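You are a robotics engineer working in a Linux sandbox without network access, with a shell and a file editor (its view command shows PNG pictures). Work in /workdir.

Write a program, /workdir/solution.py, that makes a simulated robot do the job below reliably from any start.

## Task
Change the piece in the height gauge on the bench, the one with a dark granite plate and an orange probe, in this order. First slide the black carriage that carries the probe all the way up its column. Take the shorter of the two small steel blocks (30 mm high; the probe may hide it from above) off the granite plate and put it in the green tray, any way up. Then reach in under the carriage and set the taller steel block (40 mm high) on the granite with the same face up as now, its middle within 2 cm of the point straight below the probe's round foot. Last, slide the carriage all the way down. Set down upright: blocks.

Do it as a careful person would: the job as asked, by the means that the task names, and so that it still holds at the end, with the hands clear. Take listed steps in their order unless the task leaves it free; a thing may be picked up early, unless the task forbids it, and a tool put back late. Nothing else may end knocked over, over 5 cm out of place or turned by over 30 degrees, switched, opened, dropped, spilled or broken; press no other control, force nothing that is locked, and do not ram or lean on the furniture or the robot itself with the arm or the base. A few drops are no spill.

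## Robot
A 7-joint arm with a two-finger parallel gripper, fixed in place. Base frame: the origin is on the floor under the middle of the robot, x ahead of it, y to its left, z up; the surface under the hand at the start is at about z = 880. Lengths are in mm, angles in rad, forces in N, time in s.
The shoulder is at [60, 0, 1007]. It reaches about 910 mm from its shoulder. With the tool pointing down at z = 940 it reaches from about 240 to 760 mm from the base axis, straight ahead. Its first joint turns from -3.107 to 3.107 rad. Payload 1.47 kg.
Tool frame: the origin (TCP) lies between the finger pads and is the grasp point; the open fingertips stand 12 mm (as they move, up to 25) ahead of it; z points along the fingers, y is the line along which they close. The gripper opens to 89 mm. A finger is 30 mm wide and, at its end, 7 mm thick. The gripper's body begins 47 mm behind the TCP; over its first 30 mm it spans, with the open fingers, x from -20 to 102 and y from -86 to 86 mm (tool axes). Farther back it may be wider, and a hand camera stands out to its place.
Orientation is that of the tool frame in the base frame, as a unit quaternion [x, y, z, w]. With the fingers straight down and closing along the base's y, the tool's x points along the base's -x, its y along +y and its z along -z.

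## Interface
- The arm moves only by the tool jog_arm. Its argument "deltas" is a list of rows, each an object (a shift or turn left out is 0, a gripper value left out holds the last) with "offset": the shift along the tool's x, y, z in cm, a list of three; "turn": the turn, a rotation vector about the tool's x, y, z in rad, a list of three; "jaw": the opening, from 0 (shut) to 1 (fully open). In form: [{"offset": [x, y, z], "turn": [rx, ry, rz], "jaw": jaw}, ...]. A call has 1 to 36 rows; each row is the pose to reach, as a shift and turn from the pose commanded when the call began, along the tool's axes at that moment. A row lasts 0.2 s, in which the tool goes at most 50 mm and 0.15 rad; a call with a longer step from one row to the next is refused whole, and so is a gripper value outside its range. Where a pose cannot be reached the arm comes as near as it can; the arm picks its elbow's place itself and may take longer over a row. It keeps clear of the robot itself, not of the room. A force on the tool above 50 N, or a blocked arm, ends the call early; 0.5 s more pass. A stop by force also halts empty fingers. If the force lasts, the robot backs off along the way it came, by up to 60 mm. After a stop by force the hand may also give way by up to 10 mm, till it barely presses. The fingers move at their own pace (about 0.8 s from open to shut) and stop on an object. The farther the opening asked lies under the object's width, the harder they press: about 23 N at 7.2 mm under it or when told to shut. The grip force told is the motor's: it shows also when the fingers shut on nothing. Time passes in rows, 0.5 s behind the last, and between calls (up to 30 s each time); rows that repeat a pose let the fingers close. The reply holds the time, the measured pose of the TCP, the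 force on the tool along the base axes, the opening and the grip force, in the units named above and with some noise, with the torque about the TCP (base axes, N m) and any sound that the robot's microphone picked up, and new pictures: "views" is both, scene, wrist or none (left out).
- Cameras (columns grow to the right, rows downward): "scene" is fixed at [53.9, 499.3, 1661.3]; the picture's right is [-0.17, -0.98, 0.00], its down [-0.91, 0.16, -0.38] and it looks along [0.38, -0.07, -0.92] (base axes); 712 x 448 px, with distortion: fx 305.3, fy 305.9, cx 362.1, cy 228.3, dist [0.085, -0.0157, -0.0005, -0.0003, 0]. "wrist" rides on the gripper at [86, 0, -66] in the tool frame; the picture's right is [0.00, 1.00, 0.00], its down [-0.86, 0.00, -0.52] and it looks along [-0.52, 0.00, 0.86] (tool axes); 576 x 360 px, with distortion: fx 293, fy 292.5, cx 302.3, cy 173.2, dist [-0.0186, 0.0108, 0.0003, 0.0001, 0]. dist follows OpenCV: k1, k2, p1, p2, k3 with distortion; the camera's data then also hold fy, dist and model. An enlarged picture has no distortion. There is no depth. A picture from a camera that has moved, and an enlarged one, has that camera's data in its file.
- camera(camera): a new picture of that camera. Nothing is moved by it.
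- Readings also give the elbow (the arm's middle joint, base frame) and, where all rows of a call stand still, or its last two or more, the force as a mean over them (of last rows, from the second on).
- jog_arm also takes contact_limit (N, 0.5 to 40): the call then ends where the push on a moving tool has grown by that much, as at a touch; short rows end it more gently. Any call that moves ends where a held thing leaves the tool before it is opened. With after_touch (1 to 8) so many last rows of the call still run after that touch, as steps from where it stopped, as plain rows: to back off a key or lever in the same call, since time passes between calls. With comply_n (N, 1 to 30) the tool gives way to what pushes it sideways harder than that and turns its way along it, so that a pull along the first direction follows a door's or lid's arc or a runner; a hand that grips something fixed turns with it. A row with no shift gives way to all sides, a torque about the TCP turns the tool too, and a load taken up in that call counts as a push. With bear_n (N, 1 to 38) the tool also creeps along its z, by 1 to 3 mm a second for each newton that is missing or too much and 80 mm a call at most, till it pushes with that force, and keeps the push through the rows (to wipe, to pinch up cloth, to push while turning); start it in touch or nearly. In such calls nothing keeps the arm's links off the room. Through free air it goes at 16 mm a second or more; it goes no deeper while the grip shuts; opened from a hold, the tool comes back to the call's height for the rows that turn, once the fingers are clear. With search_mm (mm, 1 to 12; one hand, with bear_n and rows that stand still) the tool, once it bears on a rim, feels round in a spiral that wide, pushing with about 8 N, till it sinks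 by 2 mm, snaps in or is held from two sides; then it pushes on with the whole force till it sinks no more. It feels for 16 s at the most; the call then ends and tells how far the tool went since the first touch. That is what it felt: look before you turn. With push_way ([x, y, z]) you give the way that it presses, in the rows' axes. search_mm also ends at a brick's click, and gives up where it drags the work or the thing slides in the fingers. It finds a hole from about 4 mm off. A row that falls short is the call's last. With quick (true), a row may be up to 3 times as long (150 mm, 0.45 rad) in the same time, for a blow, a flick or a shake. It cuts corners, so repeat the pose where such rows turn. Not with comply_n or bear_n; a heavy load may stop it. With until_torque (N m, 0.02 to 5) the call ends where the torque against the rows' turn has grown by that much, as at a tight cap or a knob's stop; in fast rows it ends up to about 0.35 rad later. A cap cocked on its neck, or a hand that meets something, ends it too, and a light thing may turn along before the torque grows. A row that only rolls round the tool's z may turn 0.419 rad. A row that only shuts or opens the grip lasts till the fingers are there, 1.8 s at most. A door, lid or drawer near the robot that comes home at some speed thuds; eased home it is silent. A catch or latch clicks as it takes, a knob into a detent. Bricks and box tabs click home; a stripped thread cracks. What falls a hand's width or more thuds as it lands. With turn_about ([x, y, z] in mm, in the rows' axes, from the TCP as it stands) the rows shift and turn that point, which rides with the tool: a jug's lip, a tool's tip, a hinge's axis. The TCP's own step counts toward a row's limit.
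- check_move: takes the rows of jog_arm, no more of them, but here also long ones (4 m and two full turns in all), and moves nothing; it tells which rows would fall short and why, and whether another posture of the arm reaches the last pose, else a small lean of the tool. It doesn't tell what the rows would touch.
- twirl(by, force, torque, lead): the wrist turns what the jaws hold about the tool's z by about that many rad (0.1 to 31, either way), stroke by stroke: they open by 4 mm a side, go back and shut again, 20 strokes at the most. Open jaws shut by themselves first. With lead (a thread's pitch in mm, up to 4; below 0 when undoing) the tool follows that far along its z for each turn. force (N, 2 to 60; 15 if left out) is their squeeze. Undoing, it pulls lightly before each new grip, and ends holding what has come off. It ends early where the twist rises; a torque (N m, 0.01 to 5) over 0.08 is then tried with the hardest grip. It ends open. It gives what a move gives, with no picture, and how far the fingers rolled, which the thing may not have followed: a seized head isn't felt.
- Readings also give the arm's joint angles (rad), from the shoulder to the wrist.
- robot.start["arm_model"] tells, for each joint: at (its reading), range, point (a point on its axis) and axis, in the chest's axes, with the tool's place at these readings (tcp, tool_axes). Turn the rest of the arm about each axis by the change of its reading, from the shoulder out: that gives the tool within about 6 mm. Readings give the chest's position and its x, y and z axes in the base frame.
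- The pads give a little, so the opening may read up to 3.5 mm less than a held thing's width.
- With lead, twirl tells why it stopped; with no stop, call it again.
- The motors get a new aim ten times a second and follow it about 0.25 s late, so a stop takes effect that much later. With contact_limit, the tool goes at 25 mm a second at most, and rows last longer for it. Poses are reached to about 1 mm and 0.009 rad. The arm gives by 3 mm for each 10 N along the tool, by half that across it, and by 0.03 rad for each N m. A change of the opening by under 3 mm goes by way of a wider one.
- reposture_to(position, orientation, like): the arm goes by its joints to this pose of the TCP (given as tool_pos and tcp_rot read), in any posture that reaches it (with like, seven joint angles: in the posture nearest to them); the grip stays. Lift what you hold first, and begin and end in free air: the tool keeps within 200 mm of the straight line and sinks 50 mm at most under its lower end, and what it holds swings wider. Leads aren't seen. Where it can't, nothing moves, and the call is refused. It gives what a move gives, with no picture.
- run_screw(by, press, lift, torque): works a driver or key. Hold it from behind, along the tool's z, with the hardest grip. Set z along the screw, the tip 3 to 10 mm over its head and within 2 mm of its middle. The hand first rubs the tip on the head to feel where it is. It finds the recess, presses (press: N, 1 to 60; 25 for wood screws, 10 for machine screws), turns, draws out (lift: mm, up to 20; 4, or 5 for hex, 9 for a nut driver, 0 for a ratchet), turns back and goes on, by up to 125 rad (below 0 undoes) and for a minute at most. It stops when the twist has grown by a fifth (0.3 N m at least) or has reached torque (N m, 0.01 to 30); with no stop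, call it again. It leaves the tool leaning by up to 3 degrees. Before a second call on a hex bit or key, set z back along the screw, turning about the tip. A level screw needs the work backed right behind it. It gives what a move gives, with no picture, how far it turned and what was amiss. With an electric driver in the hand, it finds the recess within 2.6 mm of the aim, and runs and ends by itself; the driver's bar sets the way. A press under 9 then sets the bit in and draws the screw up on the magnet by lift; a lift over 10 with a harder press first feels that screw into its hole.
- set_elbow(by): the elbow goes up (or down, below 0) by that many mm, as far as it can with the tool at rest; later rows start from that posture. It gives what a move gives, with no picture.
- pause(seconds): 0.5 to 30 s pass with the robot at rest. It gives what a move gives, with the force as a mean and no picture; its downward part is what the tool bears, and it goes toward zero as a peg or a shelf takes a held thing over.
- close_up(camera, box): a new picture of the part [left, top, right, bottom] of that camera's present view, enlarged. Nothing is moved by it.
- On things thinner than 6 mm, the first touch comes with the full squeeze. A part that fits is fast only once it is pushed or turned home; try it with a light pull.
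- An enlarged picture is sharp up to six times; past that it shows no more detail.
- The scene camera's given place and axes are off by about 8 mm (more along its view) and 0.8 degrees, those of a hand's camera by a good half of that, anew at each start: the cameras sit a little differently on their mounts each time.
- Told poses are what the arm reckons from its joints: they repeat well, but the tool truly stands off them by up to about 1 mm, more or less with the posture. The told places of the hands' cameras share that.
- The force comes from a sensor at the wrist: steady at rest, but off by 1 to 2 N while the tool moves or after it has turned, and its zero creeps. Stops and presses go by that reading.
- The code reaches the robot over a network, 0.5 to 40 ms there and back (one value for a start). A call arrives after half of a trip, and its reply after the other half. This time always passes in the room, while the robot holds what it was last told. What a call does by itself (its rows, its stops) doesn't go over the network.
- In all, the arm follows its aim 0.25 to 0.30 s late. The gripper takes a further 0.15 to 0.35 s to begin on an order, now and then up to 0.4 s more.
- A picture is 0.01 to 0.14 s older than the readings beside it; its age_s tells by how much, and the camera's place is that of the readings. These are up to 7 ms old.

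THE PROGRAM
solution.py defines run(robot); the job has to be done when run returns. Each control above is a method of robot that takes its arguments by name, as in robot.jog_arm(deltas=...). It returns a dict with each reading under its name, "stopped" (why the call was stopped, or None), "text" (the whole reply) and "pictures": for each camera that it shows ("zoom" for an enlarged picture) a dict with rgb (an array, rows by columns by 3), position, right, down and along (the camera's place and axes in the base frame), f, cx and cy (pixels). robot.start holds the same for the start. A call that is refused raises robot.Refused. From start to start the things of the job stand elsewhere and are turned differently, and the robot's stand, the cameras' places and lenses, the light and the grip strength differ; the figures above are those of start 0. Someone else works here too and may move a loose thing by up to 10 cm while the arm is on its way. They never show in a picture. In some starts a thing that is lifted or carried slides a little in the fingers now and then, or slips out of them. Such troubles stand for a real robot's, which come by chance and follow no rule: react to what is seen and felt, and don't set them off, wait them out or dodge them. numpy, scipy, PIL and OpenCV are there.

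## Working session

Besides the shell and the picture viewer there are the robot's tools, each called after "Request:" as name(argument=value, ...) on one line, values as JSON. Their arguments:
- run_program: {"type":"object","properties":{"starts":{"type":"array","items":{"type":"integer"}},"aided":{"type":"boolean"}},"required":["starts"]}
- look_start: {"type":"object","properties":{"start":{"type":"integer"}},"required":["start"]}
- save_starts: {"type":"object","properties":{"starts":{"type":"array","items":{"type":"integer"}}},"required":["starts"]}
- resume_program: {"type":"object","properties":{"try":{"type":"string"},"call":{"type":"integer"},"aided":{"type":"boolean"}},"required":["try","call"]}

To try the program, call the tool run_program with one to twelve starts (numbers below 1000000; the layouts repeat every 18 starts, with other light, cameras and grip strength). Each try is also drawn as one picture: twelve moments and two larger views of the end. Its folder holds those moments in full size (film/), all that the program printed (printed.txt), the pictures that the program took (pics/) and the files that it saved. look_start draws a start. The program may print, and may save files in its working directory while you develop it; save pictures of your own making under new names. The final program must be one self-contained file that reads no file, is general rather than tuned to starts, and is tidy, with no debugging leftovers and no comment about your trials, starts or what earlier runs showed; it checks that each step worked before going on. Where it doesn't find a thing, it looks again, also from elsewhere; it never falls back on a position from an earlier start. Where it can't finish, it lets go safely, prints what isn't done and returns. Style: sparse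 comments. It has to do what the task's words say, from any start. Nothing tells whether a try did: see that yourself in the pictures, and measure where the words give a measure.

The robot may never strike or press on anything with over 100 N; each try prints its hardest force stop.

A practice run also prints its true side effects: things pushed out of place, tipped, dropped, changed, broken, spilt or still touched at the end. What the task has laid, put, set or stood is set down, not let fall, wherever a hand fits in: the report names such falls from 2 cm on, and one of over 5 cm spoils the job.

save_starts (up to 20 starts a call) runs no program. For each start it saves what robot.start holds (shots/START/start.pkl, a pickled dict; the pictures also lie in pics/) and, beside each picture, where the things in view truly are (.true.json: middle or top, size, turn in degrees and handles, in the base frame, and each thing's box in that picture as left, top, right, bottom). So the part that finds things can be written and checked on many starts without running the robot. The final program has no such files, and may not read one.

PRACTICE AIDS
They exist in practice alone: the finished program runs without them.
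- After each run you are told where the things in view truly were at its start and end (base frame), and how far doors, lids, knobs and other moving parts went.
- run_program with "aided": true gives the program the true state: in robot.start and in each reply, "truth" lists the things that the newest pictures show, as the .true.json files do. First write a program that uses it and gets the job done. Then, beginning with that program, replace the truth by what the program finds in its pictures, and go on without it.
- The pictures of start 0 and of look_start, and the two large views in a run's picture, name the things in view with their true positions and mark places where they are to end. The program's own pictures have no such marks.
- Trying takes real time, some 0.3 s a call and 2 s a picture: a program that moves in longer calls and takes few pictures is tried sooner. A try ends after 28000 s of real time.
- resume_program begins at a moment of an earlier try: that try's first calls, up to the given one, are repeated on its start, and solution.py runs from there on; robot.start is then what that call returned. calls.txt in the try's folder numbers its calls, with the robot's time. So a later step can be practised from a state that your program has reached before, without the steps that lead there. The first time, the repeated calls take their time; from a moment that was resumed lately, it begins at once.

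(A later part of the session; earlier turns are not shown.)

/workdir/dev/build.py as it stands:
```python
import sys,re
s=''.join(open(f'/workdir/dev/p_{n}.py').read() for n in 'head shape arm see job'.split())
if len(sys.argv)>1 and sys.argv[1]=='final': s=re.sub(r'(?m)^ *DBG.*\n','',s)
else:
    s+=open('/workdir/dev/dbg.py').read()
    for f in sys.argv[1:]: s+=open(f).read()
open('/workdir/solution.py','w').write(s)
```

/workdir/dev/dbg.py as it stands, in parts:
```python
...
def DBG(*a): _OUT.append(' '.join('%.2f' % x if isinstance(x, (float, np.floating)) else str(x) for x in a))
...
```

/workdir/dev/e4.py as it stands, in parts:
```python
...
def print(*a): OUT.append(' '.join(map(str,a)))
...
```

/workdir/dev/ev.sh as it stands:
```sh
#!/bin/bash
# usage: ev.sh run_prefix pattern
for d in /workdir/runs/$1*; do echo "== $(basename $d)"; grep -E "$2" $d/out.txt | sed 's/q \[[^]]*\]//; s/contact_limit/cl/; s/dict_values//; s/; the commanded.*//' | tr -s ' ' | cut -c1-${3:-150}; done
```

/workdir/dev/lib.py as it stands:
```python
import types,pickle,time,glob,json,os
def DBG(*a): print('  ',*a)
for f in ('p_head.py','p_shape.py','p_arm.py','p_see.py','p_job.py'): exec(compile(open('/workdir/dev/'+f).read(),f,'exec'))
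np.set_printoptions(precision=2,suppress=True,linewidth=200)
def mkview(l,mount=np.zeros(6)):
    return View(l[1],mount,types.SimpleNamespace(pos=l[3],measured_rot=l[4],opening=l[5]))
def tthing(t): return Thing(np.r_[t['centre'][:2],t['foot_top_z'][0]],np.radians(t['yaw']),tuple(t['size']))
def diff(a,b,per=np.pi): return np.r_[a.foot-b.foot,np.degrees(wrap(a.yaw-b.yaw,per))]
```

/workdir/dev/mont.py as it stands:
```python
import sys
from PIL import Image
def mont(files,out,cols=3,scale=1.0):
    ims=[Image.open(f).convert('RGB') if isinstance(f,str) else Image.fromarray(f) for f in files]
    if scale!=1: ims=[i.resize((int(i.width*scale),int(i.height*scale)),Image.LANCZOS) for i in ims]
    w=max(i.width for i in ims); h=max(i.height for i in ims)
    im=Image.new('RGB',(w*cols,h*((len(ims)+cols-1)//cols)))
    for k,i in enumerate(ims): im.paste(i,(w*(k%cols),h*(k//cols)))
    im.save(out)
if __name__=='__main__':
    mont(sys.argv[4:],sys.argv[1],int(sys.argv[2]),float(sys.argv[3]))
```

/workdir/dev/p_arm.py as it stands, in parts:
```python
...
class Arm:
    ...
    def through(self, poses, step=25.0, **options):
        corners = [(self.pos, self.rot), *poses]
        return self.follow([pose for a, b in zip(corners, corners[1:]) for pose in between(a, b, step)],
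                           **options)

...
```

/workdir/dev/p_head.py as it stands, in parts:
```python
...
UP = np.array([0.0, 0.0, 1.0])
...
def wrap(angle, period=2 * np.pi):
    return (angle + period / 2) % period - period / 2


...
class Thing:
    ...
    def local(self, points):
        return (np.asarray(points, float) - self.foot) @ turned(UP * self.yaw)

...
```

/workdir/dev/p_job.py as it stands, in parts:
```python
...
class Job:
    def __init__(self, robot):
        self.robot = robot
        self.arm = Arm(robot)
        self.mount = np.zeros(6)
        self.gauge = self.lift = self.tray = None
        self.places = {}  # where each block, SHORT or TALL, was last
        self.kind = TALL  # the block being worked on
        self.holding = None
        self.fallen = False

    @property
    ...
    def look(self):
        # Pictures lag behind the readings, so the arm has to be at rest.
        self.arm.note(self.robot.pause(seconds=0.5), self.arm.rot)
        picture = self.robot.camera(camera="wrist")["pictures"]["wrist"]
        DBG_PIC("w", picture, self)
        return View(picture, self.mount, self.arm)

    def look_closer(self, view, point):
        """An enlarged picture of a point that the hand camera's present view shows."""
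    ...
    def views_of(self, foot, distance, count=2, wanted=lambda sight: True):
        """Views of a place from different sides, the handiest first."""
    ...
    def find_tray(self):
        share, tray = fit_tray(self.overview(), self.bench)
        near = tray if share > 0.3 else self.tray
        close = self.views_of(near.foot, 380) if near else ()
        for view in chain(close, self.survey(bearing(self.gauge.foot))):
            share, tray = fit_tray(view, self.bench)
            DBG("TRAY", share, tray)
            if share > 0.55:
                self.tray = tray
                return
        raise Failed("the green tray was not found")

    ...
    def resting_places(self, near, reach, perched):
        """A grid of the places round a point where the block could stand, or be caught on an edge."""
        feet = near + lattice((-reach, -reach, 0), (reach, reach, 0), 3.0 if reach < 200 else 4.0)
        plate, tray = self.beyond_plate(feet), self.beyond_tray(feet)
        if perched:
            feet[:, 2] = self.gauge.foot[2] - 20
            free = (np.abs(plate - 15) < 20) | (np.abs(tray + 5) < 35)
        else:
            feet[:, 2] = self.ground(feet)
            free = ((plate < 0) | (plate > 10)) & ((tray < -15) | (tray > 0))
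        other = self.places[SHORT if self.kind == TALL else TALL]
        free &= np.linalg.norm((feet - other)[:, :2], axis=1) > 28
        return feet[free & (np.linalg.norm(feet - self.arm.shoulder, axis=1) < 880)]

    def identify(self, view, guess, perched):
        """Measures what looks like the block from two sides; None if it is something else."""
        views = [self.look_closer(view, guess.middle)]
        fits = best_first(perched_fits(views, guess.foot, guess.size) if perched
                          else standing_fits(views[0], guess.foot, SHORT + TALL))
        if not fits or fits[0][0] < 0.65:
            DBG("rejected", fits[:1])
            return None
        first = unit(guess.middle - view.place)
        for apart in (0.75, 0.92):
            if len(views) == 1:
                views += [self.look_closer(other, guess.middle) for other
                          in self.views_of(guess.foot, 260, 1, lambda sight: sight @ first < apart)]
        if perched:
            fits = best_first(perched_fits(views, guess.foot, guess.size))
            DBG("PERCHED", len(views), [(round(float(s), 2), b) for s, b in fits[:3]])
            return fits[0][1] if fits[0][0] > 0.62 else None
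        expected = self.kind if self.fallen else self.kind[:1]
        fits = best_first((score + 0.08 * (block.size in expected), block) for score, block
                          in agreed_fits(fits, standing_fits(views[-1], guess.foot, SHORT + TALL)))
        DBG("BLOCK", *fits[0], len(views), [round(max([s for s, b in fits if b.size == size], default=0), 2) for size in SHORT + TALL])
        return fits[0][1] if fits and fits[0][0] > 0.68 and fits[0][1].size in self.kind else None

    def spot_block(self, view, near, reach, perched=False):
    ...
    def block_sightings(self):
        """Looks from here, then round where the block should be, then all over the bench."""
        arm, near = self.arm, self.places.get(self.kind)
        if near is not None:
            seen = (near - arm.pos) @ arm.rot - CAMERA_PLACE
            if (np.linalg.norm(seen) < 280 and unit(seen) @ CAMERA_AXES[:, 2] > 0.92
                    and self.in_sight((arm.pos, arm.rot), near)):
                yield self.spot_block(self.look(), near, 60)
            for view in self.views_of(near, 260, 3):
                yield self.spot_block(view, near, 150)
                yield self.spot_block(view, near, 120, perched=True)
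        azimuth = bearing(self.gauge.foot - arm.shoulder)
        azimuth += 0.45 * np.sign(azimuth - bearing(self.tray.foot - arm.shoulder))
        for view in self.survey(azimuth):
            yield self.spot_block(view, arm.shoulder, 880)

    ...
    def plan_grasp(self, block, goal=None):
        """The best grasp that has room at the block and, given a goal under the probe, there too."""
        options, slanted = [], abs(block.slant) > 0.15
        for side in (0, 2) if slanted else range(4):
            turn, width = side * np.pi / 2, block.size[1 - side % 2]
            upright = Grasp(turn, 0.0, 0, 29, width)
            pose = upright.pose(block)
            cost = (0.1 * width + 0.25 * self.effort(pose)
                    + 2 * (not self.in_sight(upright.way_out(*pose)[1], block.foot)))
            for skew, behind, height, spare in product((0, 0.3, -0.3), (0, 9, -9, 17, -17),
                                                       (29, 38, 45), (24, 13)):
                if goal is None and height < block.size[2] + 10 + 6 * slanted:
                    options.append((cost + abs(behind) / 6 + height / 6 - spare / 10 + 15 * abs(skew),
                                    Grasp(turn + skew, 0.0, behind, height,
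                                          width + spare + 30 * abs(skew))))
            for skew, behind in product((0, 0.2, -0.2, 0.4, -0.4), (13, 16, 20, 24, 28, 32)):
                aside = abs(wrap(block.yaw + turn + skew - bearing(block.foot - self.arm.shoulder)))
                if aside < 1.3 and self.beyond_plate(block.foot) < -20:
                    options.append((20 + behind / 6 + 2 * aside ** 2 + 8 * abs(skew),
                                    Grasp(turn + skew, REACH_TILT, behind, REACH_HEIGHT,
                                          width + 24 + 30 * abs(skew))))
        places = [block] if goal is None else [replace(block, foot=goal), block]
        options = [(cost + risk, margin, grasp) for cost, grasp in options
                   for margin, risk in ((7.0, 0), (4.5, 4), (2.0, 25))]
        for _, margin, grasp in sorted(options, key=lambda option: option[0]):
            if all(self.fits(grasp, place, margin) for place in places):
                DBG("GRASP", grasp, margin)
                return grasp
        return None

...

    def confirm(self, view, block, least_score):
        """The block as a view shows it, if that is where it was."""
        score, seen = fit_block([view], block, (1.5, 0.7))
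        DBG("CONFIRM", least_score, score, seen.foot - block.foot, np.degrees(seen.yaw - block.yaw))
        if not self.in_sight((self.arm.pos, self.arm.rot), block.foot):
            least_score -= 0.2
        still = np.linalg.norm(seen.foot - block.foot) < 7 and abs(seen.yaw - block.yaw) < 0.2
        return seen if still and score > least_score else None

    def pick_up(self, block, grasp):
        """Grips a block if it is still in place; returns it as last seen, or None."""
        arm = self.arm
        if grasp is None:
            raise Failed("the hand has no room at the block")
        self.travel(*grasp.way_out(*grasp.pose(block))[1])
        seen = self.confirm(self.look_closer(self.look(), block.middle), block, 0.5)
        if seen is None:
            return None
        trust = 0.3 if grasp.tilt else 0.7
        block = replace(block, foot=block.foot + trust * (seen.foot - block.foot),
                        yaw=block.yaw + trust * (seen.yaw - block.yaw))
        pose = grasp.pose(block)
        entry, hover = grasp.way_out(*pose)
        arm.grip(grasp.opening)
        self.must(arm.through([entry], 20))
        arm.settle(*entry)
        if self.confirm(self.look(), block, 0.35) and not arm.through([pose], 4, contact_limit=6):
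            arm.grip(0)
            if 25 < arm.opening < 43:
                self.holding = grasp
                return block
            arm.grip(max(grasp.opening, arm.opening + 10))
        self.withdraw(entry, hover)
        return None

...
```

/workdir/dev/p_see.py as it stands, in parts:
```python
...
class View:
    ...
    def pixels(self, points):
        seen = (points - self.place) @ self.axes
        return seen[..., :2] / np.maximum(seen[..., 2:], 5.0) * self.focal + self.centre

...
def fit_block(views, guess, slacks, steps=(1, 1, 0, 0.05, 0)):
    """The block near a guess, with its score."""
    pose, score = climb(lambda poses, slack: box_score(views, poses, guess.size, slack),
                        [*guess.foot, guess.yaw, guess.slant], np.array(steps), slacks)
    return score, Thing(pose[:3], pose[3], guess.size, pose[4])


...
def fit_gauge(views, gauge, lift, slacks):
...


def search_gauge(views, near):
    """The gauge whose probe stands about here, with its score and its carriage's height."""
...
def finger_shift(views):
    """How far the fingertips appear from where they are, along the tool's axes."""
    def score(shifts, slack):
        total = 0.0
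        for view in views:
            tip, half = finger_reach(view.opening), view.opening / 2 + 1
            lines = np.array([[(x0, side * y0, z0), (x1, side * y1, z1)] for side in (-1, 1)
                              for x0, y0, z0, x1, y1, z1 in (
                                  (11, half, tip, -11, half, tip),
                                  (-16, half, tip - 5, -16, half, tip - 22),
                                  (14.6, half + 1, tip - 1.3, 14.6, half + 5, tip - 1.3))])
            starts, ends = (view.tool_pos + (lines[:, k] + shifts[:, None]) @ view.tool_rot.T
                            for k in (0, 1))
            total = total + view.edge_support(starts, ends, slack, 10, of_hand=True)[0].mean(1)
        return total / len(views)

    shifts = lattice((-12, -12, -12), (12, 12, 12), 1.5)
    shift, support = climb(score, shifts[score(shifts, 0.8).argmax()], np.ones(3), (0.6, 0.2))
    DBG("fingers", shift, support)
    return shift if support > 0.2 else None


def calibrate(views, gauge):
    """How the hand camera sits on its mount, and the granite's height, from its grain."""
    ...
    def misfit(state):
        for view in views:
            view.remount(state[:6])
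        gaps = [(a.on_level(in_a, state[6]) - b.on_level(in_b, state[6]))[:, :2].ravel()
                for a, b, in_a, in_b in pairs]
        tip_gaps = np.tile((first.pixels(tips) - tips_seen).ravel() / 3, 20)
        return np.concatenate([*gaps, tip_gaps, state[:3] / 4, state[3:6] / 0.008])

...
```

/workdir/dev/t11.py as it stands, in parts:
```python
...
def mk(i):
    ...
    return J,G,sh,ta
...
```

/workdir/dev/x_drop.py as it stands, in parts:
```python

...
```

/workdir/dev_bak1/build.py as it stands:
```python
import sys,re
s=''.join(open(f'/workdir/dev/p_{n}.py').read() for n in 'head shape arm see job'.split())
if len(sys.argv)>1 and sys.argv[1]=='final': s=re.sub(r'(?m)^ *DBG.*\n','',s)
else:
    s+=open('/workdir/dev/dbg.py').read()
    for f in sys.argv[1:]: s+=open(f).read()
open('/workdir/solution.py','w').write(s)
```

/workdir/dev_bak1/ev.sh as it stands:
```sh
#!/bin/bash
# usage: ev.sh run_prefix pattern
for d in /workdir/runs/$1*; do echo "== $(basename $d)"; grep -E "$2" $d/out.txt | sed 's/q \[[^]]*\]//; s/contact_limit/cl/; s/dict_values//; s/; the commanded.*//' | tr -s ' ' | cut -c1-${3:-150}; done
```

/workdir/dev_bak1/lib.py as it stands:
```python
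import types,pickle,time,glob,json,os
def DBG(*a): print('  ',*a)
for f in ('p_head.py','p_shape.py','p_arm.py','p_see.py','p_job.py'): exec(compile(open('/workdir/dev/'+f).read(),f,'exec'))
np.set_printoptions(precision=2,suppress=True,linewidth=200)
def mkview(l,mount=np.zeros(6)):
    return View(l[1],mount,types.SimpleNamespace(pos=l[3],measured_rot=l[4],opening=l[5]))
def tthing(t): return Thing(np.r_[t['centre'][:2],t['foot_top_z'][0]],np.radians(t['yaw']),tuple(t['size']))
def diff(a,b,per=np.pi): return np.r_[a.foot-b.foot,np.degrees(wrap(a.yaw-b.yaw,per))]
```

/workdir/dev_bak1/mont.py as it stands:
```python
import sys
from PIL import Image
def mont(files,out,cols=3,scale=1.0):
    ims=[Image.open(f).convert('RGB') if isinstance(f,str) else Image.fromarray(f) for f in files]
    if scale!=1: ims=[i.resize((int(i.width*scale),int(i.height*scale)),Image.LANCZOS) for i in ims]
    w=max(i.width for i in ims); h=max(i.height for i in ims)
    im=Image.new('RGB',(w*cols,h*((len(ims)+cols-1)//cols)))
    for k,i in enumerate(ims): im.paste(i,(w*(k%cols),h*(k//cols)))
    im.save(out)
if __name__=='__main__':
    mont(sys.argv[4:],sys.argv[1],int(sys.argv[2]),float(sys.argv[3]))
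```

Request:
run_program(starts=[7,6,8,13,14,15], aided=true)

```text
start 7: the program ran to its end; ended at 177 s after 124 calls; force stops 0; side effects: comparator carriage was not taken as far as it goes; picture: runs/008_start7/film.png
truly, at the start (base frame, mm): probe carriage middle [526.0, -664.0, 1107.0], slid to 40.0 (shut 0.0, open 90.0); setting block middle [485.0, -641.0, 945.0], turned -62.0 degrees; parts tray middle [318.0, -247.0, 905.0], turned -135.0 degrees; setting block middle [125.0, -595.0, 900.0], turned -28.0 degrees; probe spot top [481.0, -622.0, 930.0], turned -135.0 degrees
truly, at the end (base frame, mm): probe carriage middle [526.0, -664.0, 1147.0], slid to -0.0 (shut 0.0, open 90.0); setting block middle [349.0, -401.0, 945.0], turned -62.0 degrees; parts tray middle [318.0, -247.0, 905.0], turned -135.0 degrees; setting block middle [125.0, -595.0, 900.0], turned -28.0 degrees; probe spot top [481.0, -622.0, 930.0], turned -135.0 degrees
truly, parts that move: probe carriage slides from 0 (shut) to 90 (open) mm: 40 at the start, -0 to 40 on the way, -0 at the end; probe plunger slides from 0 (shut) to 60 (open) mm: -0 at the start, -0 to -0 on the way, -0 at the end; right swing clamp of pallet twenty-three turns from 0 (shut) to 95 (open) degrees: 0 at the start, 0 to 0 on the way, 0 at the end; zero button slides from 0 (shut) to 3 (open) mm: -0 at the start, -0 to -0 on the way, -0 at the end; left swing clamp of pallet twenty-three turns from 0 (shut) to 95 (open) degrees: 0 at the start, 0 to 0 on the way, 0 at the end; spray bottle trigger turns from 0 (shut) to 20 (open) degrees: -0 at the start, -0 to -0 on the way, -0 at the end
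Could not put the short block in the tray: the hand has no room at the block
Could not put the short block in the tray: the hand has no room at the block
Could not put the short block in the tray: the hand has no room at the block
Not done: put the short block in the tray; set the tall block under the probe; slide the carriage down

start 6: the program ran to its end; ended at 193 s after 142 calls; force stops 0; side effects: comparator carriage was not taken as far as it goes; picture: runs/008_start6/film.png
truly, at the start (base frame, mm): probe carriage middle [526.0, -664.0, 1107.0], slid to 40.0 (shut 0.0, open 90.0); setting block middle [484.0, -612.0, 945.0], turned -84.0 degrees; parts tray middle [318.0, -247.0, 905.0], turned -135.0 degrees; setting block middle [52.0, -556.0, 900.0], turned -99.0 degrees; probe spot top [481.0, -622.0, 930.0], turned -135.0 degrees
truly, at the end (base frame, mm): probe carriage middle [526.0, -664.0, 1147.0], slid to -0.0 (shut 0.0, open 90.0); setting block middle [350.0, -397.0, 945.0], turned -84.0 degrees; parts tray middle [318.0, -247.0, 905.0], turned -135.0 degrees; setting block middle [52.0, -556.0, 900.0], turned -99.0 degrees; probe spot top [481.0, -622.0, 930.0], turned -135.0 degrees; probe plunger middle [481.0, -622.0, 1042.0], slid to -0.0 (shut 0.0, open 60.0)
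truly, parts that move: probe carriage slides from 0 (shut) to 90 (open) mm: 40 at the start, -0 to 40 on the way, -0 at the end; probe plunger slides from 0 (shut) to 60 (open) mm: -0 at the start, -0 to -0 on the way, -0 at the end; right swing clamp of pallet twenty-three turns from 0 (shut) to 95 (open) degrees: 0 at the start, 0 to 0 on the way, 0 at the end; spray bottle trigger turns from 0 (shut) to 20 (open) degrees: -0 at the start, -0 to -0 on the way, -0 at the end; left swing clamp of pallet twenty-three turns from 0 (shut) to 95 (open) degrees: 0 at the start, 0 to 0 on the way, 0 at the end; zero button slides from 0 (shut) to 3 (open) mm: -0 at the start, -0 to -0 on the way, -0 at the end
Could not put the short block in the tray: the hand has no room at the block
Could not put the short block in the tray: the hand has no room at the block
Could not put the short block in the tray: the hand has no room at the block
Not done: put the short block in the tray; set the tall block under the probe; slide the carriage down

start 8: the program ran to its end; ended at 826 s after 728 calls; force stops 0; side effects: none; picture: runs/008_start8/film.png
truly, at the start (base frame, mm): probe carriage middle [522.0, 596.0, 1107.0], slid to 40.0 (shut 0.0, open 90.0); setting block middle [481.0, 552.0, 945.0], turned -45.0 degrees; parts tray middle [106.0, 389.0, 905.0], turned -45.0 degrees; setting block middle [434.0, 150.0, 900.0], turned 45.0 degrees; probe spot top [481.0, 552.0, 930.0], turned -45.0 degrees; route card middle [562.0, 202.0, 880.0], turned -42.0 degrees
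truly, at the end (base frame, mm): probe carriage middle [522.0, 596.0, 1057.0], slid to 90.0 (shut 0.0, open 90.0); setting block middle [88.0, 380.0, 899.0], turned -40.0 degrees; parts tray middle [88.0, 377.0, 905.0], turned -48.0 degrees; setting block middle [481.0, 553.0, 950.0], turned 133.0 degrees; probe spot top [481.0, 552.0, 930.0], turned -45.0 degrees; probe plunger middle [481.0, 552.0, 992.0], slid to 40.0 (shut 0.0, open 60.0); right swing clamp of pallet twenty-three middle [420.0, 841.0, 1134.0], turned to 0.0 degrees (shut 0.0, open 95.0); calibration pallet middle [179.0, 710.0, 953.0], turned -45.0 degrees; zero button middle [715.0, 553.0, 985.0], slid to -0.0 (shut 0.0, open 3.0); parts brush middle [572.0, 813.0, 897.0], turned 43.0 degrees; fixture pallet middle [407.0, 938.0, 1065.0], turned -45.0 degrees; rubber stamp middle [693.0, 382.0, 919.0], turned -45.0 degrees; cast housing middle [426.0, 957.0, 1102.0], turned -27.0 degrees
truly, parts that move: probe carriage slides from 0 (shut) to 90 (open) mm: 40 at the start, -0 to 90 on the way, 90 at the end; probe plunger slides from 0 (shut) to 60 (open) mm: -0 at the start, -0 to 40 on the way, 40 at the end; right swing clamp of pallet twenty-three turns from 0 (shut) to 95 (open) degrees: 0 at the start, 0 to 0 on the way, 0 at the end; zero button slides from 0 (shut) to 3 (open) mm: -0 at the start, -0 to -0 on the way, -0 at the end; spray bottle trigger turns from 0 (shut) to 20 (open) degrees: -0 at the start, -0 to -0 on the way, -0 at the end
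Could not put the short block in the tray: the hand has no room at the block
Could not set the tall block under the probe: the tall block would not go under the probe
Done: short block in the tray, tall block under the probe, carriage down.

start 13: the program ran to its end; ended at 211 s after 155 calls; force stops 0; side effects: comparator carriage was not taken as far as it goes; picture: runs/008_start13/film.png
truly, at the start (base frame, mm): probe carriage middle [593.0, 526.0, 1107.0], slid to 40.0 (shut 0.0, open 90.0); setting block middle [567.0, 475.0, 945.0], turned -155.0 degrees; parts tray middle [177.0, 318.0, 905.0], turned -45.0 degrees; setting block middle [332.0, 132.0, 900.0], turned 136.0 degrees; probe spot top [551.0, 481.0, 930.0], turned -45.0 degrees
truly, at the end (base frame, mm): probe carriage middle [593.0, 526.0, 1147.0], slid to -0.0 (shut 0.0, open 90.0); setting block middle [327.0, 351.0, 945.0], turned -154.0 degrees; parts tray middle [177.0, 318.0, 905.0], turned -45.0 degrees; setting block middle [332.0, 132.0, 900.0], turned 136.0 degrees; probe spot top [551.0, 481.0, 930.0], turned -45.0 degrees; probe plunger middle [551.0, 481.0, 1042.0], slid to -0.0 (shut 0.0, open 60.0)
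truly, parts that move: probe carriage slides from 0 (shut) to 90 (open) mm: 40 at the start, -0 to 40.1 on the way, -0 at the end; probe plunger slides from 0 (shut) to 60 (open) mm: -0 at the start, -0 to -0 on the way, -0 at the end; right swing clamp of pallet twenty-three turns from 0 (shut) to 95 (open) degrees: 0 at the start, 0 to 0 on the way, 0 at the end; left swing clamp of pallet twenty-three turns from 0 (shut) to 95 (open) degrees: 0 at the start, 0 to 0 on the way, 0 at the end; spray bottle trigger turns from 0 (shut) to 20 (open) degrees: -0 at the start, -0 to -0 on the way, -0 at the end; zero button slides from 0 (shut) to 3 (open) mm: -0 at the start, -0 to -0 on the way, -0 at the end
Could not put the short block in the tray: the hand has no room at the block
Could not put the short block in the tray: the hand has no room at the block
Could not put the short block in the tray: the hand has no room at the block
Not done: put the short block in the tray; set the tall block under the probe; slide the carriage down

start 14: the program ran to its end; ended at 221 s after 161 calls; force stops 0; side effects: comparator carriage was not taken as far as it goes; setting block was let fall 5 cm into its place; picture: runs/008_start14/film.png
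truly, at the start (base frame, mm): probe carriage middle [522.0, 596.0, 1107.0], slid to 40.0 (shut 0.0, open 90.0); setting block middle [481.0, 552.0, 945.0], turned -45.0 degrees; parts tray middle [117.0, 342.0, 905.0], turned -44.0 degrees; setting block middle [341.0, 246.0, 900.0], turned 108.0 degrees; probe spot top [481.0, 552.0, 930.0], turned -45.0 degrees
truly, at the end (base frame, mm): probe carriage middle [522.0, 596.0, 1147.0], slid to -0.0 (shut 0.0, open 90.0); setting block middle [269.0, 404.0, 895.0], turned -13.0 degrees; parts tray middle [108.0, 333.0, 905.0], turned -46.0 degrees; setting block middle [341.0, 246.0, 900.0], turned 108.0 degrees; probe spot top [481.0, 552.0, 930.0], turned -45.0 degrees; probe plunger middle [481.0, 552.0, 1042.0], slid to -0.0 (shut 0.0, open 60.0); calibration pallet middle [179.0, 710.0, 953.0], turned -45.0 degrees; route card middle [562.0, 202.0, 880.0], turned -42.0 degrees; rubber stamp middle [693.0, 382.0, 919.0], turned -45.0 degrees
truly, parts that move: probe carriage slides from 0 (shut) to 90 (open) mm: 40 at the start, -0 to 40.1 on the way, -0 at the end; probe plunger slides from 0 (shut) to 60 (open) mm: -0 at the start, -0 to -0 on the way, -0 at the end; zero button slides from 0 (shut) to 3 (open) mm: -0 at the start, -0 to -0 on the way, -0 at the end; spray bottle trigger turns from 0 (shut) to 20 (open) degrees: -0 at the start, -0 to -0 on the way, -0 at the end
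Could not put the short block in the tray: the hand has no room at the block
Could not put the short block in the tray: the hand has no room at the block
Could not put the short block in the tray: the hand has no room at the block
Not done: put the short block in the tray; set the tall block under the probe; slide the carriage down

start 15: the program ran to its end; ended at 354 s after 246 calls; force stops 0; side effects: none; picture: runs/008_start15/film.png
truly, at the start (base frame, mm): probe carriage middle [841.0, 102.0, 1107.0], slid to 40.0 (shut 0.0, open 90.0); setting block middle [776.0, 108.0, 945.0], turned -9.0 degrees; parts tray middle [361.0, 195.0, 905.0], turned 2.0 degrees; setting block middle [342.0, -209.0, 900.0], turned -135.0 degrees; probe spot top [780.0, 100.0, 930.0], turned -90.0 degrees
truly, at the end (base frame, mm): probe carriage middle [841.0, 102.0, 1057.0], slid to 90.0 (shut 0.0, open 90.0); setting block middle [354.0, 196.0, 899.0], turned -157.0 degrees; parts tray middle [360.0, 195.0, 905.0], turned 2.0 degrees; setting block middle [781.0, 99.0, 950.0], turned -179.0 degrees; probe spot top [780.0, 100.0, 930.0], turned -90.0 degrees; probe plunger middle [780.0, 100.0, 992.0], slid to 40.0 (shut 0.0, open 60.0); right swing clamp of pallet twenty-three middle [942.0, 347.0, 1134.0], turned to 0.0 degrees (shut 0.0, open 95.0); calibration pallet middle [679.0, 425.0, 953.0], turned -90.0 degrees; zero button middle [946.0, -65.0, 985.0], slid to -0.0 (shut 0.0, open 3.0); parts brush middle [1030.0, 220.0, 897.0], turned -2.0 degrees; fixture pallet middle [1002.0, 425.0, 1065.0], turned -90.0 degrees; rubber stamp middle [810.0, -170.0, 919.0], turned -90.0 degrees; cast housing middle [1028.0, 425.0, 1102.0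], turned -72.0 degrees
truly, parts that move: probe carriage slides from 0 (shut) to 90 (open) mm: 40 at the start, -0 to 90 on the way, 90 at the end; probe plunger slides from 0 (shut) to 60 (open) mm: -0 at the start, -0 to 40 on the way, 40 at the end; right swing clamp of pallet twenty-three turns from 0 (shut) to 95 (open) degrees: 0 at the start, 0 to 0 on the way, 0 at the end; zero button slides from 0 (shut) to 3 (open) mm: -0 at the start, -0 to -0 on the way, -0 at the end; spray bottle trigger turns from 0 (shut) to 20 (open) degrees: -0 at the start, -0 to -0 on the way, -0 at the end
Done: short block in the tray, tall block under the probe, carriage down.
```

```bash
cd /workdir/dev && ./ev.sh 008 'calib|GAUGE' 100 | paste - - - | cut -c1-190; for s in 7 14; do ./ev.sh 008_start$s 'TESTDROP|BLOCK|PERCH|reject|cand|TRAY|CONFIRM|GRASP|STEP| z cpu' 200 | sed -n '/TESTDROP/,/STEP/p'; done; ./ev.sh 008_start8 'TESTDROP|BLOCK|PERCH|reject|TRAY|GRASP|STEP|LABEL|TIP|left the' 130 | sed -n '/TESTDROP/,$p' | head -60
```

```text
== 008_start13	calib [98, 108, 105] [-3.33 0.8 -1.6 ] [0.34 0.37 0.07] 932.35 0.14	GAUGE 0.56 T(551.5 481.1 932.4 45d 0x0x0) 48.07
== 008_start14	calib [92, 108, 111] [ 2.02 2.55 -6.74] [ 0.54 0.28 -0.45] 930.70 0.27	GAUGE 0.56 T(479.0 552.3 930.7 46d 0x0x0) 48.26
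== 008_start15	calib [82, 108, 113] [ 1.7 -2.99 9.76] [-0.11 -0.22 -0.08] 931.07 0.16	GAUGE 0.57 T(779.1 98.9 931.1 0d 0x0x0) 48.81
== 008_start6	calib [104, 124, 108] [ 0.62 -0.56 4.48] [ 0.06 -0.19 -0.18] 931.71 0.15	GAUGE 0.58 T(479.8 -624.4 931.7 -45d 0x0x0) 49.80
== 008_start7	calib [110, 120, 114] [ 3.16 0.17 -10.8 ] [ 0.25 -0.24 0.28] 931.56 0.16	GAUGE 0.57 T(481.1 -622.4 931.6 -45d 0x0x0) 48.96
== 008_start8	calib [85, 104, 111] [0.57 2.48 6.23] [-0.33 -0.21 0.35] 932.94 0.11	GAUGE 0.54 T(479.5 551.3 932.9 45d 0x0x0) 46.57
TESTDROP 14.99 [ 351.77 -405.58 911.38]
candidate 0.65 T(376.5 -391.1 881.6 22d 35x30x30)
pic 25 z cpu 9.43
BLOCK 0.85 T(377.7 -393.9 881.6 117d 35x30x30) 1 [0.85, 0.58, 0.71, 0.84, 0.81]
STEP put the short block in the tray
TESTDROP 3.91 [289.44 410.47 914.03]
TRAY 0.54 T(103.8 333.3 880.7 134d 250x250x50)
TRAY 0.50 T(108.5 337.3 880.7 45d 250x250x50)
TRAY 0.52 T(108.5 334.2 880.7 134d 250x250x50)
TRAY 0.30 T(106.7 335.9 880.7 44d 250x250x50)
TRAY 0.52 T(109.0 335.7 880.7 44d 250x250x50)
TRAY 0.56 T(109.6 337.0 880.7 135d 250x250x50)
candidate 0.62 T(419.7 503.3 930.7 137d 35x30x30)
pic 39 z cpu 13.63
rejected [(0.5516352505679502, T(430.7 515.5 930.7 47d 40x35x30))]
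candidate 0.60 T(433.3 514.7 930.7 119d 35x30x30)
pic 40 z cpu 13.88
rejected [(0.5536151882012476, T(434.3 515.5 930.7 139d 40x35x30))]
candidate 0.52 T(370.3 517.3 930.7 19d 35x30x30)
pic 41 z cpu 14.13
rejected [(0.42937868804918267, T(381.2 506.2 930.7 45d 30x30x35))]
candidate 0.64 T(284.3 414.0 910.7 81d 35x30x30 slant 30)
pic 42 z cpu 15.01
rejected [(0.5296680095076667, T(267.1 393.9 882.3 83d 30x35x30 slant -60))]
candidate 0.56 T(279.3 356.7 910.7 57d 35x30x30 slant -45)
pic 43 z cpu 15.49
rejected [(0.6170552833408308, T(262.0 328.8 876.2 57d 35x30x30 slant -48))]
candidate 0.48 T(257.7 322.0 910.7 57d 35x30x30 slant 30)
pic 44 z cpu 16.03
rejected [(0.5220954699675445, T(251.0 316.4 904.7 57d 30x30x35 slant -49))]
candidate 0.82 T(268.7 403.7 880.7 165d 35x30x30)
pic 46 z cpu 17.09
pic 48 z cpu 17.45
BLOCK 0.80 T(268.8 403.6 880.7 -12d 35x30x30) 2 [0.8, 0.64, 0.37, 0.56, 0.51]
STEP put the short block in the tray
TESTDROP 12.24 [262.93 425.99 911.76]
TRAY 0.91 T(84.1 377.6 882.9 42d 250x250x50)
BLOCK 0.85 T(224.5 444.0 882.9 120d 30x30x35) 2 [-0.03, 0.85, 0.67, 0.48, 0.7]
GRASP G(turn 107 tilt 0 b0 h29 o63) 4.50
jog 10 {} [139.3 412.7 988. ] err [55.21 35.15 0.65] 0.01 F [-2.7 0.7 1.4] 0.00 stopped in row 10: the held thing left the tool
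TRAY 0.90 T(88.4 379.6 882.9 42d 250x250x50)
rejected [(0.6472476700822658, T(238.1 440.4 882.9 45d 40x35x30))]
rejected [(0.43255238989324973, T(324.2 457.7 932.9 126d 30x30x35))]
rejected [(0.4721423736233792, T(300.6 492.7 932.9 117d 40x30x35))]
PERCHED 2 [(0.82, T(234.3 435.0 885.2 49d 30x35x30 slant 14)), (0.82, T(234.6 436.5 880.9 46d 30x35x30 slant 15)), (0.78, T(234.5 
STEP put the short block in the tray
BLOCK 0.85 T(237.2 438.5 882.9 137d 35x30x30) 2 [0.85, 0.62, 0.4, 0.66, 0.55]
GRASP G(turn 90 tilt 0 b0 h29 o59) 2.00
BLOCK 0.90 T(86.9 379.8 886.9 140d 35x30x30) 2 [0.9, 0.54, 0.5, 0.65, 0.56]
STEP set the tall block under the probe
BLOCK 0.79 T(432.9 149.5 882.9 44d 35x30x40) 2 [0.53, 0.56, 0.79, 0.38, 0.56]
GRASP G(turn 180 tilt 0 b0 h29 o54) 7.00
TESTDROP 9.83 [405.86 285.06 905.74]
BLOCK 0.82 T(374.3 294.2 882.9 89d 40x30x35) 2 [0.66, 0.46, 0.66, 0.65, 0.82]
GRASP G(turn 163 tilt 0 b-17 h29 o63) 7.00
BLOCK 0.86 T(372.2 448.5 932.9 116d 40x30x35) 2 [0.53, 0.58, 0.65, 0.71, 0.86]
GRASP G(turn 180 tilt 0 b0 h29 o54) 7.00
BLOCK 0.84 T(372.9 445.8 932.9 133d 40x30x35) 2 [0.62, 0.49, 0.57, 0.66, 0.84]
TIP G(turn 0 tilt 42 b13 h33 o54)
BLOCK 0.86 T(374.5 443.9 932.9 133d 35x30x40) 2 [0.74, 0.68, 0.86, 0.54, 0.74]
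LABEL 0.45 0.11 0.19
LABEL 0.45 0.73 0.38
GRASP G(turn 270 tilt 42 b13 h33 o59) 7.00
BLOCK 0.81 T(374.5 443.0 932.9 133d 35x30x40) 2 [0.22, 0.5, 0.81, 0.07, -0.14]
GRASP G(turn 270 tilt 42 b13 h33 o59) 7.00
BLOCK 0.82 T(374.2 443.0 932.9 132d 35x30x40) 2 [0.15, 0.51, 0.82, 0.31, -0.16]
GRASP G(turn 270 tilt 42 b13 h33 o59) 7.00
BLOCK 0.83 T(374.0 442.9 932.9 132d 35x30x40) 2 [0.14, 0.52, 0.83, 0.11, -0.15]
GRASP G(turn 270 tilt 42 b13 h33 o59) 7.00
BLOCK 0.82 T(373.9 442.5 932.9 132d 35x30x40) 2 [0.11, 0.55, 0.82, -0.3, -0.16]
GRASP G(turn 270 tilt 42 b13 h33 o59) 7.00
BLOCK 0.79 T(373.9 442.9 932.9 133d 35x30x40) 2 [0.22, 0.52, 0.79, 0.12, -0.14]
GRASP G(turn 270 tilt 42 b13 h33 o59) 7.00
BLOCK 0.83 T(374.4 442.7 932.9 132d 35x30x40) 2 [0.17, 0.52, 0.83, 0.39, -0.15]
GRASP G(turn 270 tilt 42 b13 h33 o59) 7.00
BLOCK 0.81 T(374.5 443.3 932.9 134d 35x30x40) 2 [0.12, 0.53, 0.81, 0.11, -0.16]
GRASP G(turn 270 tilt 42 b13 h33 o59) 7.00
BLOCK 0.85 T(374.4 442.8 932.9 132d 35x30x40) 2 [0.19, 0.55, 0.85, 0.39, -0.14]
GRASP G(turn 270 tilt 42 b13 h33 o59) 7.00
BLOCK 0.81 T(374.0 442.7 932.9 133d 35x30x40) 2 [0.16, 0.53, 0.81, 0.05, -0.19]
GRASP G(turn 270 tilt 42 b13 h33 o59) 7.00
BLOCK 0.81 T(374.6 443.4 932.9 133d 35x30x40) 2 [0.53, 0.52, 0.81, 0.09, -0.12]
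GRASP G(turn 270 tilt 42 b13 h33 o59) 7.00
BLOCK 0.84 T(374.1 442.8 932.9 132d 35x30x40) 2 [0.08, 0.52, 0.84, 0.37, -0.15]
GRASP G(turn 270 tilt 42 b13 h33 o59) 7.00
STEP set the tall block under the probe
BLOCK 0.85 T(374.4 442.8 932.9 132d 35x30x40) 2 [0.45, 0.54, 0.85, 0.15, 0.52]
GRASP G(turn 270 tilt 42 b13 h33 o59) 7.00
BLOCK 0.82 T(374.1 443.0 932.9 133d 35x30x40) 2 [0.11, 0.53, 0.82, 0.47, -0.16]
GRASP G(turn 270 tilt 42 b13 h33 o59) 7.00
BLOCK 0.81 T(374.1 442.9 932.9 132d 35x30x40) 2 [-0.41, 0.53, 0.81, 0.08, -0.16]
GRASP G(turn 270 tilt 42 b13 h33 o59) 7.00
BLOCK 0.83 T(374.1 442.9 932.9 133d 35x30x40) 2 [0.23, 0.56, 0.83, 0.43, -0.16]
GRASP G(turn 270 tilt 42 b13 h33 o59) 7.00
BLOCK 0.83 T(374.0 442.9 932.9 133d 35x30x40) 2 [0.47, 0.55, 0.83, 0.13, -0.15]
```

```bash
cd /workdir/dev && ./ev.sh 008_start8 '.' 150 | sed -n '/LABEL 0.45 0.73/,$p' | grep -v '^jog\|^travel' | head -12; ./ev.sh 008_start8 'CONFIRM' | tail -32 | paste - - | cut -c1-110 | awk 'NR%3==0';  ./ev.sh 008_start8 '.' 170 | sed -n '/^TIP/,/^BLOCK/p' | head -24
```

```text
LABEL 0.45 0.73 0.38
GRASP G(turn 270 tilt 42 b13 h33 o59) 7.00
pic 96 w cpu 26.70
truth [([88.0, 380.0, 899.0], -40.0, [884.0, 914.0]), ([376.0, 443.0, 950.0], 133.0, [930.0, 970.0])]
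pic 97 z cpu 26.71
CONFIRM 0.50 0.79 [-0.97 -1.47 0. ] 0.76
grip 59 58.40 [ 305.7 380.8 1045.7] [-0.1 -0.2 -0.3]
pic 98 w cpu 26.75
truth [([88.0, 380.0, 899.0], -40.0, [884.0, 914.0]), ([376.0, 443.0, 950.0], 133.0, [930.0, 970.0])]
CONFIRM 0.35 0.32 [4.13 5.87 0. ] 6.49
grip 89.00 88.30 [ 306.1 379.9 1045.5] [-0.4 0.1 -0.5]
pic 99 w cpu 26.80
CONFIRM 0.50 0.83 [0.03 0.03 0. ] 0.67	CONFIRM 0.35 0.36 [ 8.33 11.03 0. ] 5.73
CONFIRM 0.50 0.78 [-0.97 -0.23 0. ] 2.10	CONFIRM 0.35 0.30 [4.77 2.53 0. ] -7.16
CONFIRM 0.50 0.82 [-0.23 -0.2 0. ] 0.10	CONFIRM 0.35 0.34 [4.97 6.93 0. ] 5.73
CONFIRM 0.50 0.80 [-0.73 -0.23 0. ] 2.10	CONFIRM 0.35 0.27 [7.63 4.9 0. ] -7.16
CONFIRM 0.50 0.78 [-0.47 -0.47 0. ] 0.76	CONFIRM 0.35 0.37 [5.27 7.47 0. ] 6.40
TIP G(turn 0 tilt 42 b13 h33 o54)
travel (0, 0, 0) 18
jog 12 {} [ 436.6 378.4 1045.6] err [-0.13 0.25 -0.34] 0.01 F [-0.2 0.4 0.3] 88.30 None
pic 85 w cpu 25.46
truth [([88.0, 380.0, 899.0], -40.0, [884.0, 914.0]), ([374.0, 445.0, 947.0], 130.0, [930.0, 965.0])]
pic 86 z cpu 25.48
CONFIRM 0.50 0.86 [ 1. -0.5 0. ] 0.76
grip 54 53.60 [ 436.5 378.7 1046.2] [0.1 0.2 0.5]
jog 4 {} [416.7 399.9 980.7] err [ 0.07 -0.1 -0.24] 0.00 F [0.4 0. 0.4] 53.60 None
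pic 87 w cpu 25.52
truth [([88.0, 380.0, 899.0], -40.0, [884.0, 914.0]), ([374.0, 445.0, 947.0], 130.0, [930.0, 965.0])]
CONFIRM 0.35 0.74 [-2.87 0.9 0. ] 4.97
jog 14 {'cl': 6} [382.1 437.1 965.9] err [-0.07 0.87 -0.04] 0.00 F [ 0.4 0.2 -0.7] 53.60 None
grip 0 30.10 [382. 437. 966.] [-0.1 -0.1 -0.2]
jog 18 {'cl': 15} [363.6 456.5 972.4] err [ 1.06 -0.38 0.46] 0.01 F [-0.1 -0.4 -3.1] 30.10 None
jog 11 {'cl': 5} [363.4 456.8 961.6] err [-0.2 0.3 2.66] 0.01 F [ 0.1 0.2 -2.6] 30.10 stopped in row 11: the force on the tool changed by as much as was asked
grip 54 53.60 [363.5 456.8 961.5] [ 0.2 0.2 -0.1]
jog 8 {} [ 369.4 449.2 1071.5] err [-0.99 -0.35 0. ] 0.01 F [ 0.5 0. -0.6] 53.60 None
grip 89.00 88.30 [ 369.5 449.1 1071.6] [ 0.4 0.3 -0.3]
pic 88 w cpu 25.58
truth [([88.0, 380.0, 899.0], -40.0, [884.0, 914.0]), ([376.0, 443.0, 950.0], 133.0, [930.0, 970.0])]
candidate 0.90 T(374.6 444.3 932.9 133d 35x30x40)
pic 89 z cpu 25.76
travel (0, 0, 0) 18
```

```bash
cd /workdir/dev && cat > sh2.py <<'E'
import pickle,sys,cv2
from mont import mont
ims=[]; C={}
for a in sys.argv[3:]:
    r,ks=a.split(':')
    L=pickle.load(open(f'../runs/{r}/log.pkl','rb'))
    for k in ks.split(','):
        im=L[int(k)][1]['rgb'].copy(); cv2.putText(im,r+':'+k,(5,25),0,.8,(255,0,0),2); ims.append(im)
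mont(ims,'../pics/t.png',int(sys.argv[1]),float(sys.argv[2]))
E
python3 sh2.py 3 0.8 008_start8:97,98,87 008_start7:25 008_start14:46,48
```

```text
(no output)
```

View /workdir/pics/t.png

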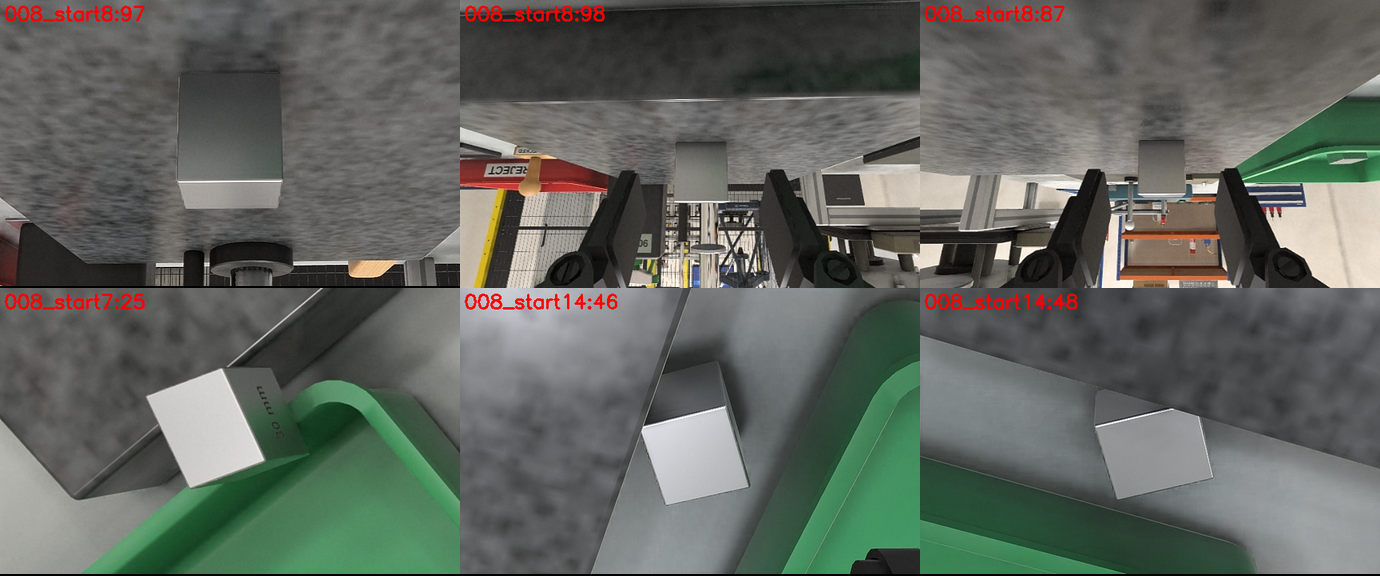

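```bash
cd /workdir/dev && python3 - <<'E'
def sub(s,a,b,new):
    i=s.index(a); j=s.index(b,i) if b else len(s)
    return s[:i]+new+s[j:]
def rep(s,a,b):
    assert a in s,a
    return s.replace(a,b)
s=open('p_job.py').read()
s=rep(s,"        self.holding = None\n        self.fallen = False\n","        self.holding = self.doubted = None\n        self.fallen = False\n")
s=rep(s,"if share > 0.55:","if share > 0.47:")
s=rep(s,"free = ((plate < 0) | (plate > 10)) & ((tray < -15) | (tray > 0))","free = (plate < 0) | (tray < -15) | ((plate > 11) & (tray > 3) & (plate + tray > 27))")
s=sub(s,"        for apart in (0.75, 0.92):","        if perched:\n            fits = best",'''        others = chain.from_iterable(
            self.views_of(guess.foot + UP * hidden, 260, 1, lambda sight: sight @ first < alike)
            for alike, hidden in ((0.75, 0), (0.88, 0), (0.85, 20), (0.92, 40)))
        other = next(others, None)
        if other is None:
            return None
        views.append(self.look_closer(other, guess.middle))
''')
s=rep(s,'''            for view in self.views_of(near, 260, 3):
                yield self.spot_block(view, near, 150)
                yield self.spot_block(view, near, 120, perched=True)
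''','''            for index, view in enumerate(self.views_of(near, 260, 3)):
                yield self.spot_block(view, near, 150)
                if index:
                    yield self.spot_block(view, near, 120, perched=True)
''')
s=rep(s,'''            for skew, behind, height, spare in product((0, 0.3, -0.3), (0, 9, -9, 17, -17),
''','''            along_wall = wrap(self.gauge.yaw - block.yaw, np.pi / 2)
            for skew, behind, height, spare in product((0, along_wall), (0, 4, -4, 9, -9, 17, -17),
''')
s=rep(s,"((7.0, 0), (4.5, 4), (2.0, 25))","((7.0, 0), (4.5, 4), (2.0, 25), (-1.0, 50))")
s=rep(s,"+ 15 * abs(skew)","+ 12 * abs(skew)")
s=sub(s,"    def confirm(","    def pick_up(",'''    def confirm(self, view, block, least_score, steps):
        """The block as a view shows it, or None the first time that it is missed in this place."""
        score, seen = fit_block([view], block, (1.5, 0.7), steps)
        DBG("CONFIRM", least_score, score, seen.foot - block.foot, np.degrees(seen.yaw - block.yaw))
        if (score > least_score and np.linalg.norm(seen.foot - block.foot) < 8
                and abs(seen.yaw - block.yaw) < 0.2):
            return seen
        if self.doubted is not None and np.linalg.norm(self.doubted - block.foot) < 6:
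            return block
        self.doubted = block.foot
        return None

''')
s=rep(s,"        seen = self.confirm(self.look_closer(self.look(), block.middle), block, 0.5)\n","        close = self.look_closer(self.look(), block.middle)\n        seen = self.confirm(close, block, 0.45, (1, 1, 0, 0.05, 0))\n")
s=rep(s,"        if self.confirm(self.look(), block, 0.35) and not arm.through([pose], 4, contact_limit=6):","        if (self.confirm(self.look(), block, 0.25, (0.5, 0.5, 0.5, 0, 0))\n                and not arm.through([pose], 4, contact_limit=6)):")
s=rep(s,"if 25 < arm.opening < 43:","if 25 < arm.opening < grasp.opening - 6:")
open('p_job.py','w').write(s)
E
cat > t17.py <<'E'
from t11 import *
import re,sys
src=open('p_see.py').read()
for name,a,b in (('base','',''),('half.4','view.opening / 2 + 1','view.opening / 2 + 0.4'),('half0','view.opening / 2 + 1','view.opening / 2')):
    exec(src.replace(a,b) if a else src,lib.__dict__); R=[]
    for run in sorted(sum((glob.glob(f'../runs/{r}_*') for r in sys.argv[1:]),[])):
        st=int(run.split('start')[1])
        if st%18 in (4,16): continue
        J,G,sh,ta=mk(st%18)
        cache=run+'/l3.pkl'
        if not os.path.exists(cache): pickle.dump(pickle.load(open(run+'/log.pkl','rb'))[:3],open(cache,'wb'))
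        V=[lib.mkview(l) for l in pickle.load(open(cache,'rb'))]
        s,g,lift=lib.search_gauge(V,G.foot+UP*170); m,g.foot[2]=lib.calibrate(V,g); s,g,lift=lib.fit_gauge(V,g,lift,(6,3,1.5))
        R.append(np.r_[G.local(g.foot),lift-50])
    R=np.array(R); print(name,R.mean(0),R.std(0),np.abs(R).max(0))
E
python3 t17.py 008
```

```text
base [-0.34 -0.33  1.72 -1.59] [0.91 1.29 0.75 0.99] [1.57 2.54 2.94 3.43]
half.4 [-0.66 -0.21  2.58 -2.75] [0.89 1.29 0.48 0.56] [1.57 2.19 3.33 3.43]
half0 [-1.33 -0.21  3.11 -3.34] [1.24 1.39 0.37 0.52] [2.98 2.54 3.51 4.24]
```

```bash
cd /workdir/dev && cat > t18.py <<'E'
from t11 import *
import re,sys
src=open('p_see.py').read()
exec(src.replace("tip_gaps = np.tile((first.pixels(tips) - tips_seen).ravel() / 3, 20)","tip_gaps = np.full(50,state[6]-930)"),lib.__dict__); R=[]
for run in sorted(sum((glob.glob(f'../runs/{r}_*') for r in sys.argv[1:]),[])):
    st=int(run.split('start')[1])
    if st%18 in (4,16): continue
    J,G,sh,ta=mk(st%18)
    V=[lib.mkview(l) for l in pickle.load(open(run+'/l3.pkl','rb'))]
    s,g,lift=lib.search_gauge(V,G.foot+UP*170); m,g.foot[2]=lib.calibrate(V,g); s,g,lift=lib.fit_gauge(V,g,lift,(6,3,1.5))
    R.append(np.r_[G.local(g.foot),lift-50,lib.finger_shift(V)]); print(st,R[-1],m[:3])
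R=np.array(R); print(R.mean(0),R.std(0),np.abs(R).max(0))
E
python3 t18.py 008; sed -i "s/(('base'.*):$/(('base','',''),('half1.5','view.opening \/ 2 + 1','view.opening \/ 2 + 1.5'),('half2','view.opening \/ 2 + 1','view.opening \/ 2+2')):/" t17.py; python3 t17.py 008
```

```text
13 [ 0.46 -0.28  0.03  2.07  1.7   0.53 -1.83] [-3.74  0.16 -4.92]
14 [-1.21  1.6   0.02 -0.74 -0.03 -0.67  0.03] [ 1.54  2.16 -7.39]
15 [-0.37 -1.08  0.01  0.81  0.8   0.67 -1.5 ] [ 2.15 -2.96  7.97]
6 [ 1.53 -2.54  0.01  2.3   2.07  0.6  -1.4 ] [ 0.97 -1.28  2.39]
7 [ 0.3  -0.21  0.03  1.46  0.7  -0.2  -2.33] [  3.14   0.6  -13.68]
8 [-0.86  0.55  0.02  1.07  1.7   0.47 -2.33] [0.53 1.94 2.04]
[-0.02 -0.33  0.02  1.16  1.16  0.23 -1.56] [0.91 1.29 0.01 1.   0.73 0.49 0.8 ] [1.53 2.54 0.03 2.3  2.07 0.67 2.33]
base [-0.34 -0.33  1.72 -1.59] [0.91 1.29 0.75 0.99] [1.57 2.54 2.94 3.43]
half1.5 [ 0.09 -0.33  0.45  0.25] [0.84 1.29 0.62 0.58] [1.53 2.54 1.53 1.3 ]
half2 [ 0.21 -0.33  0.03  1.  ] [0.86 1.29 0.82 0.91] [1.53 2.54 1.19 2.3 ]
```

```bash
cd /workdir/dev && sed -i 's|view.opening / 2 + 1$|view.opening / 2 + 1.6|; s|lattice((-12, -12, -12), (12, 12, 12), 1.5)|lattice((-18, -18, -18), (18, 18, 18), 1.5)|' p_see.py && grep -n 'opening / 2 + 1' p_see.py && python3 build.py x_drop.py
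```

```text
303:            tip, half = finger_reach(view.opening), view.opening / 2 + 1.6
```

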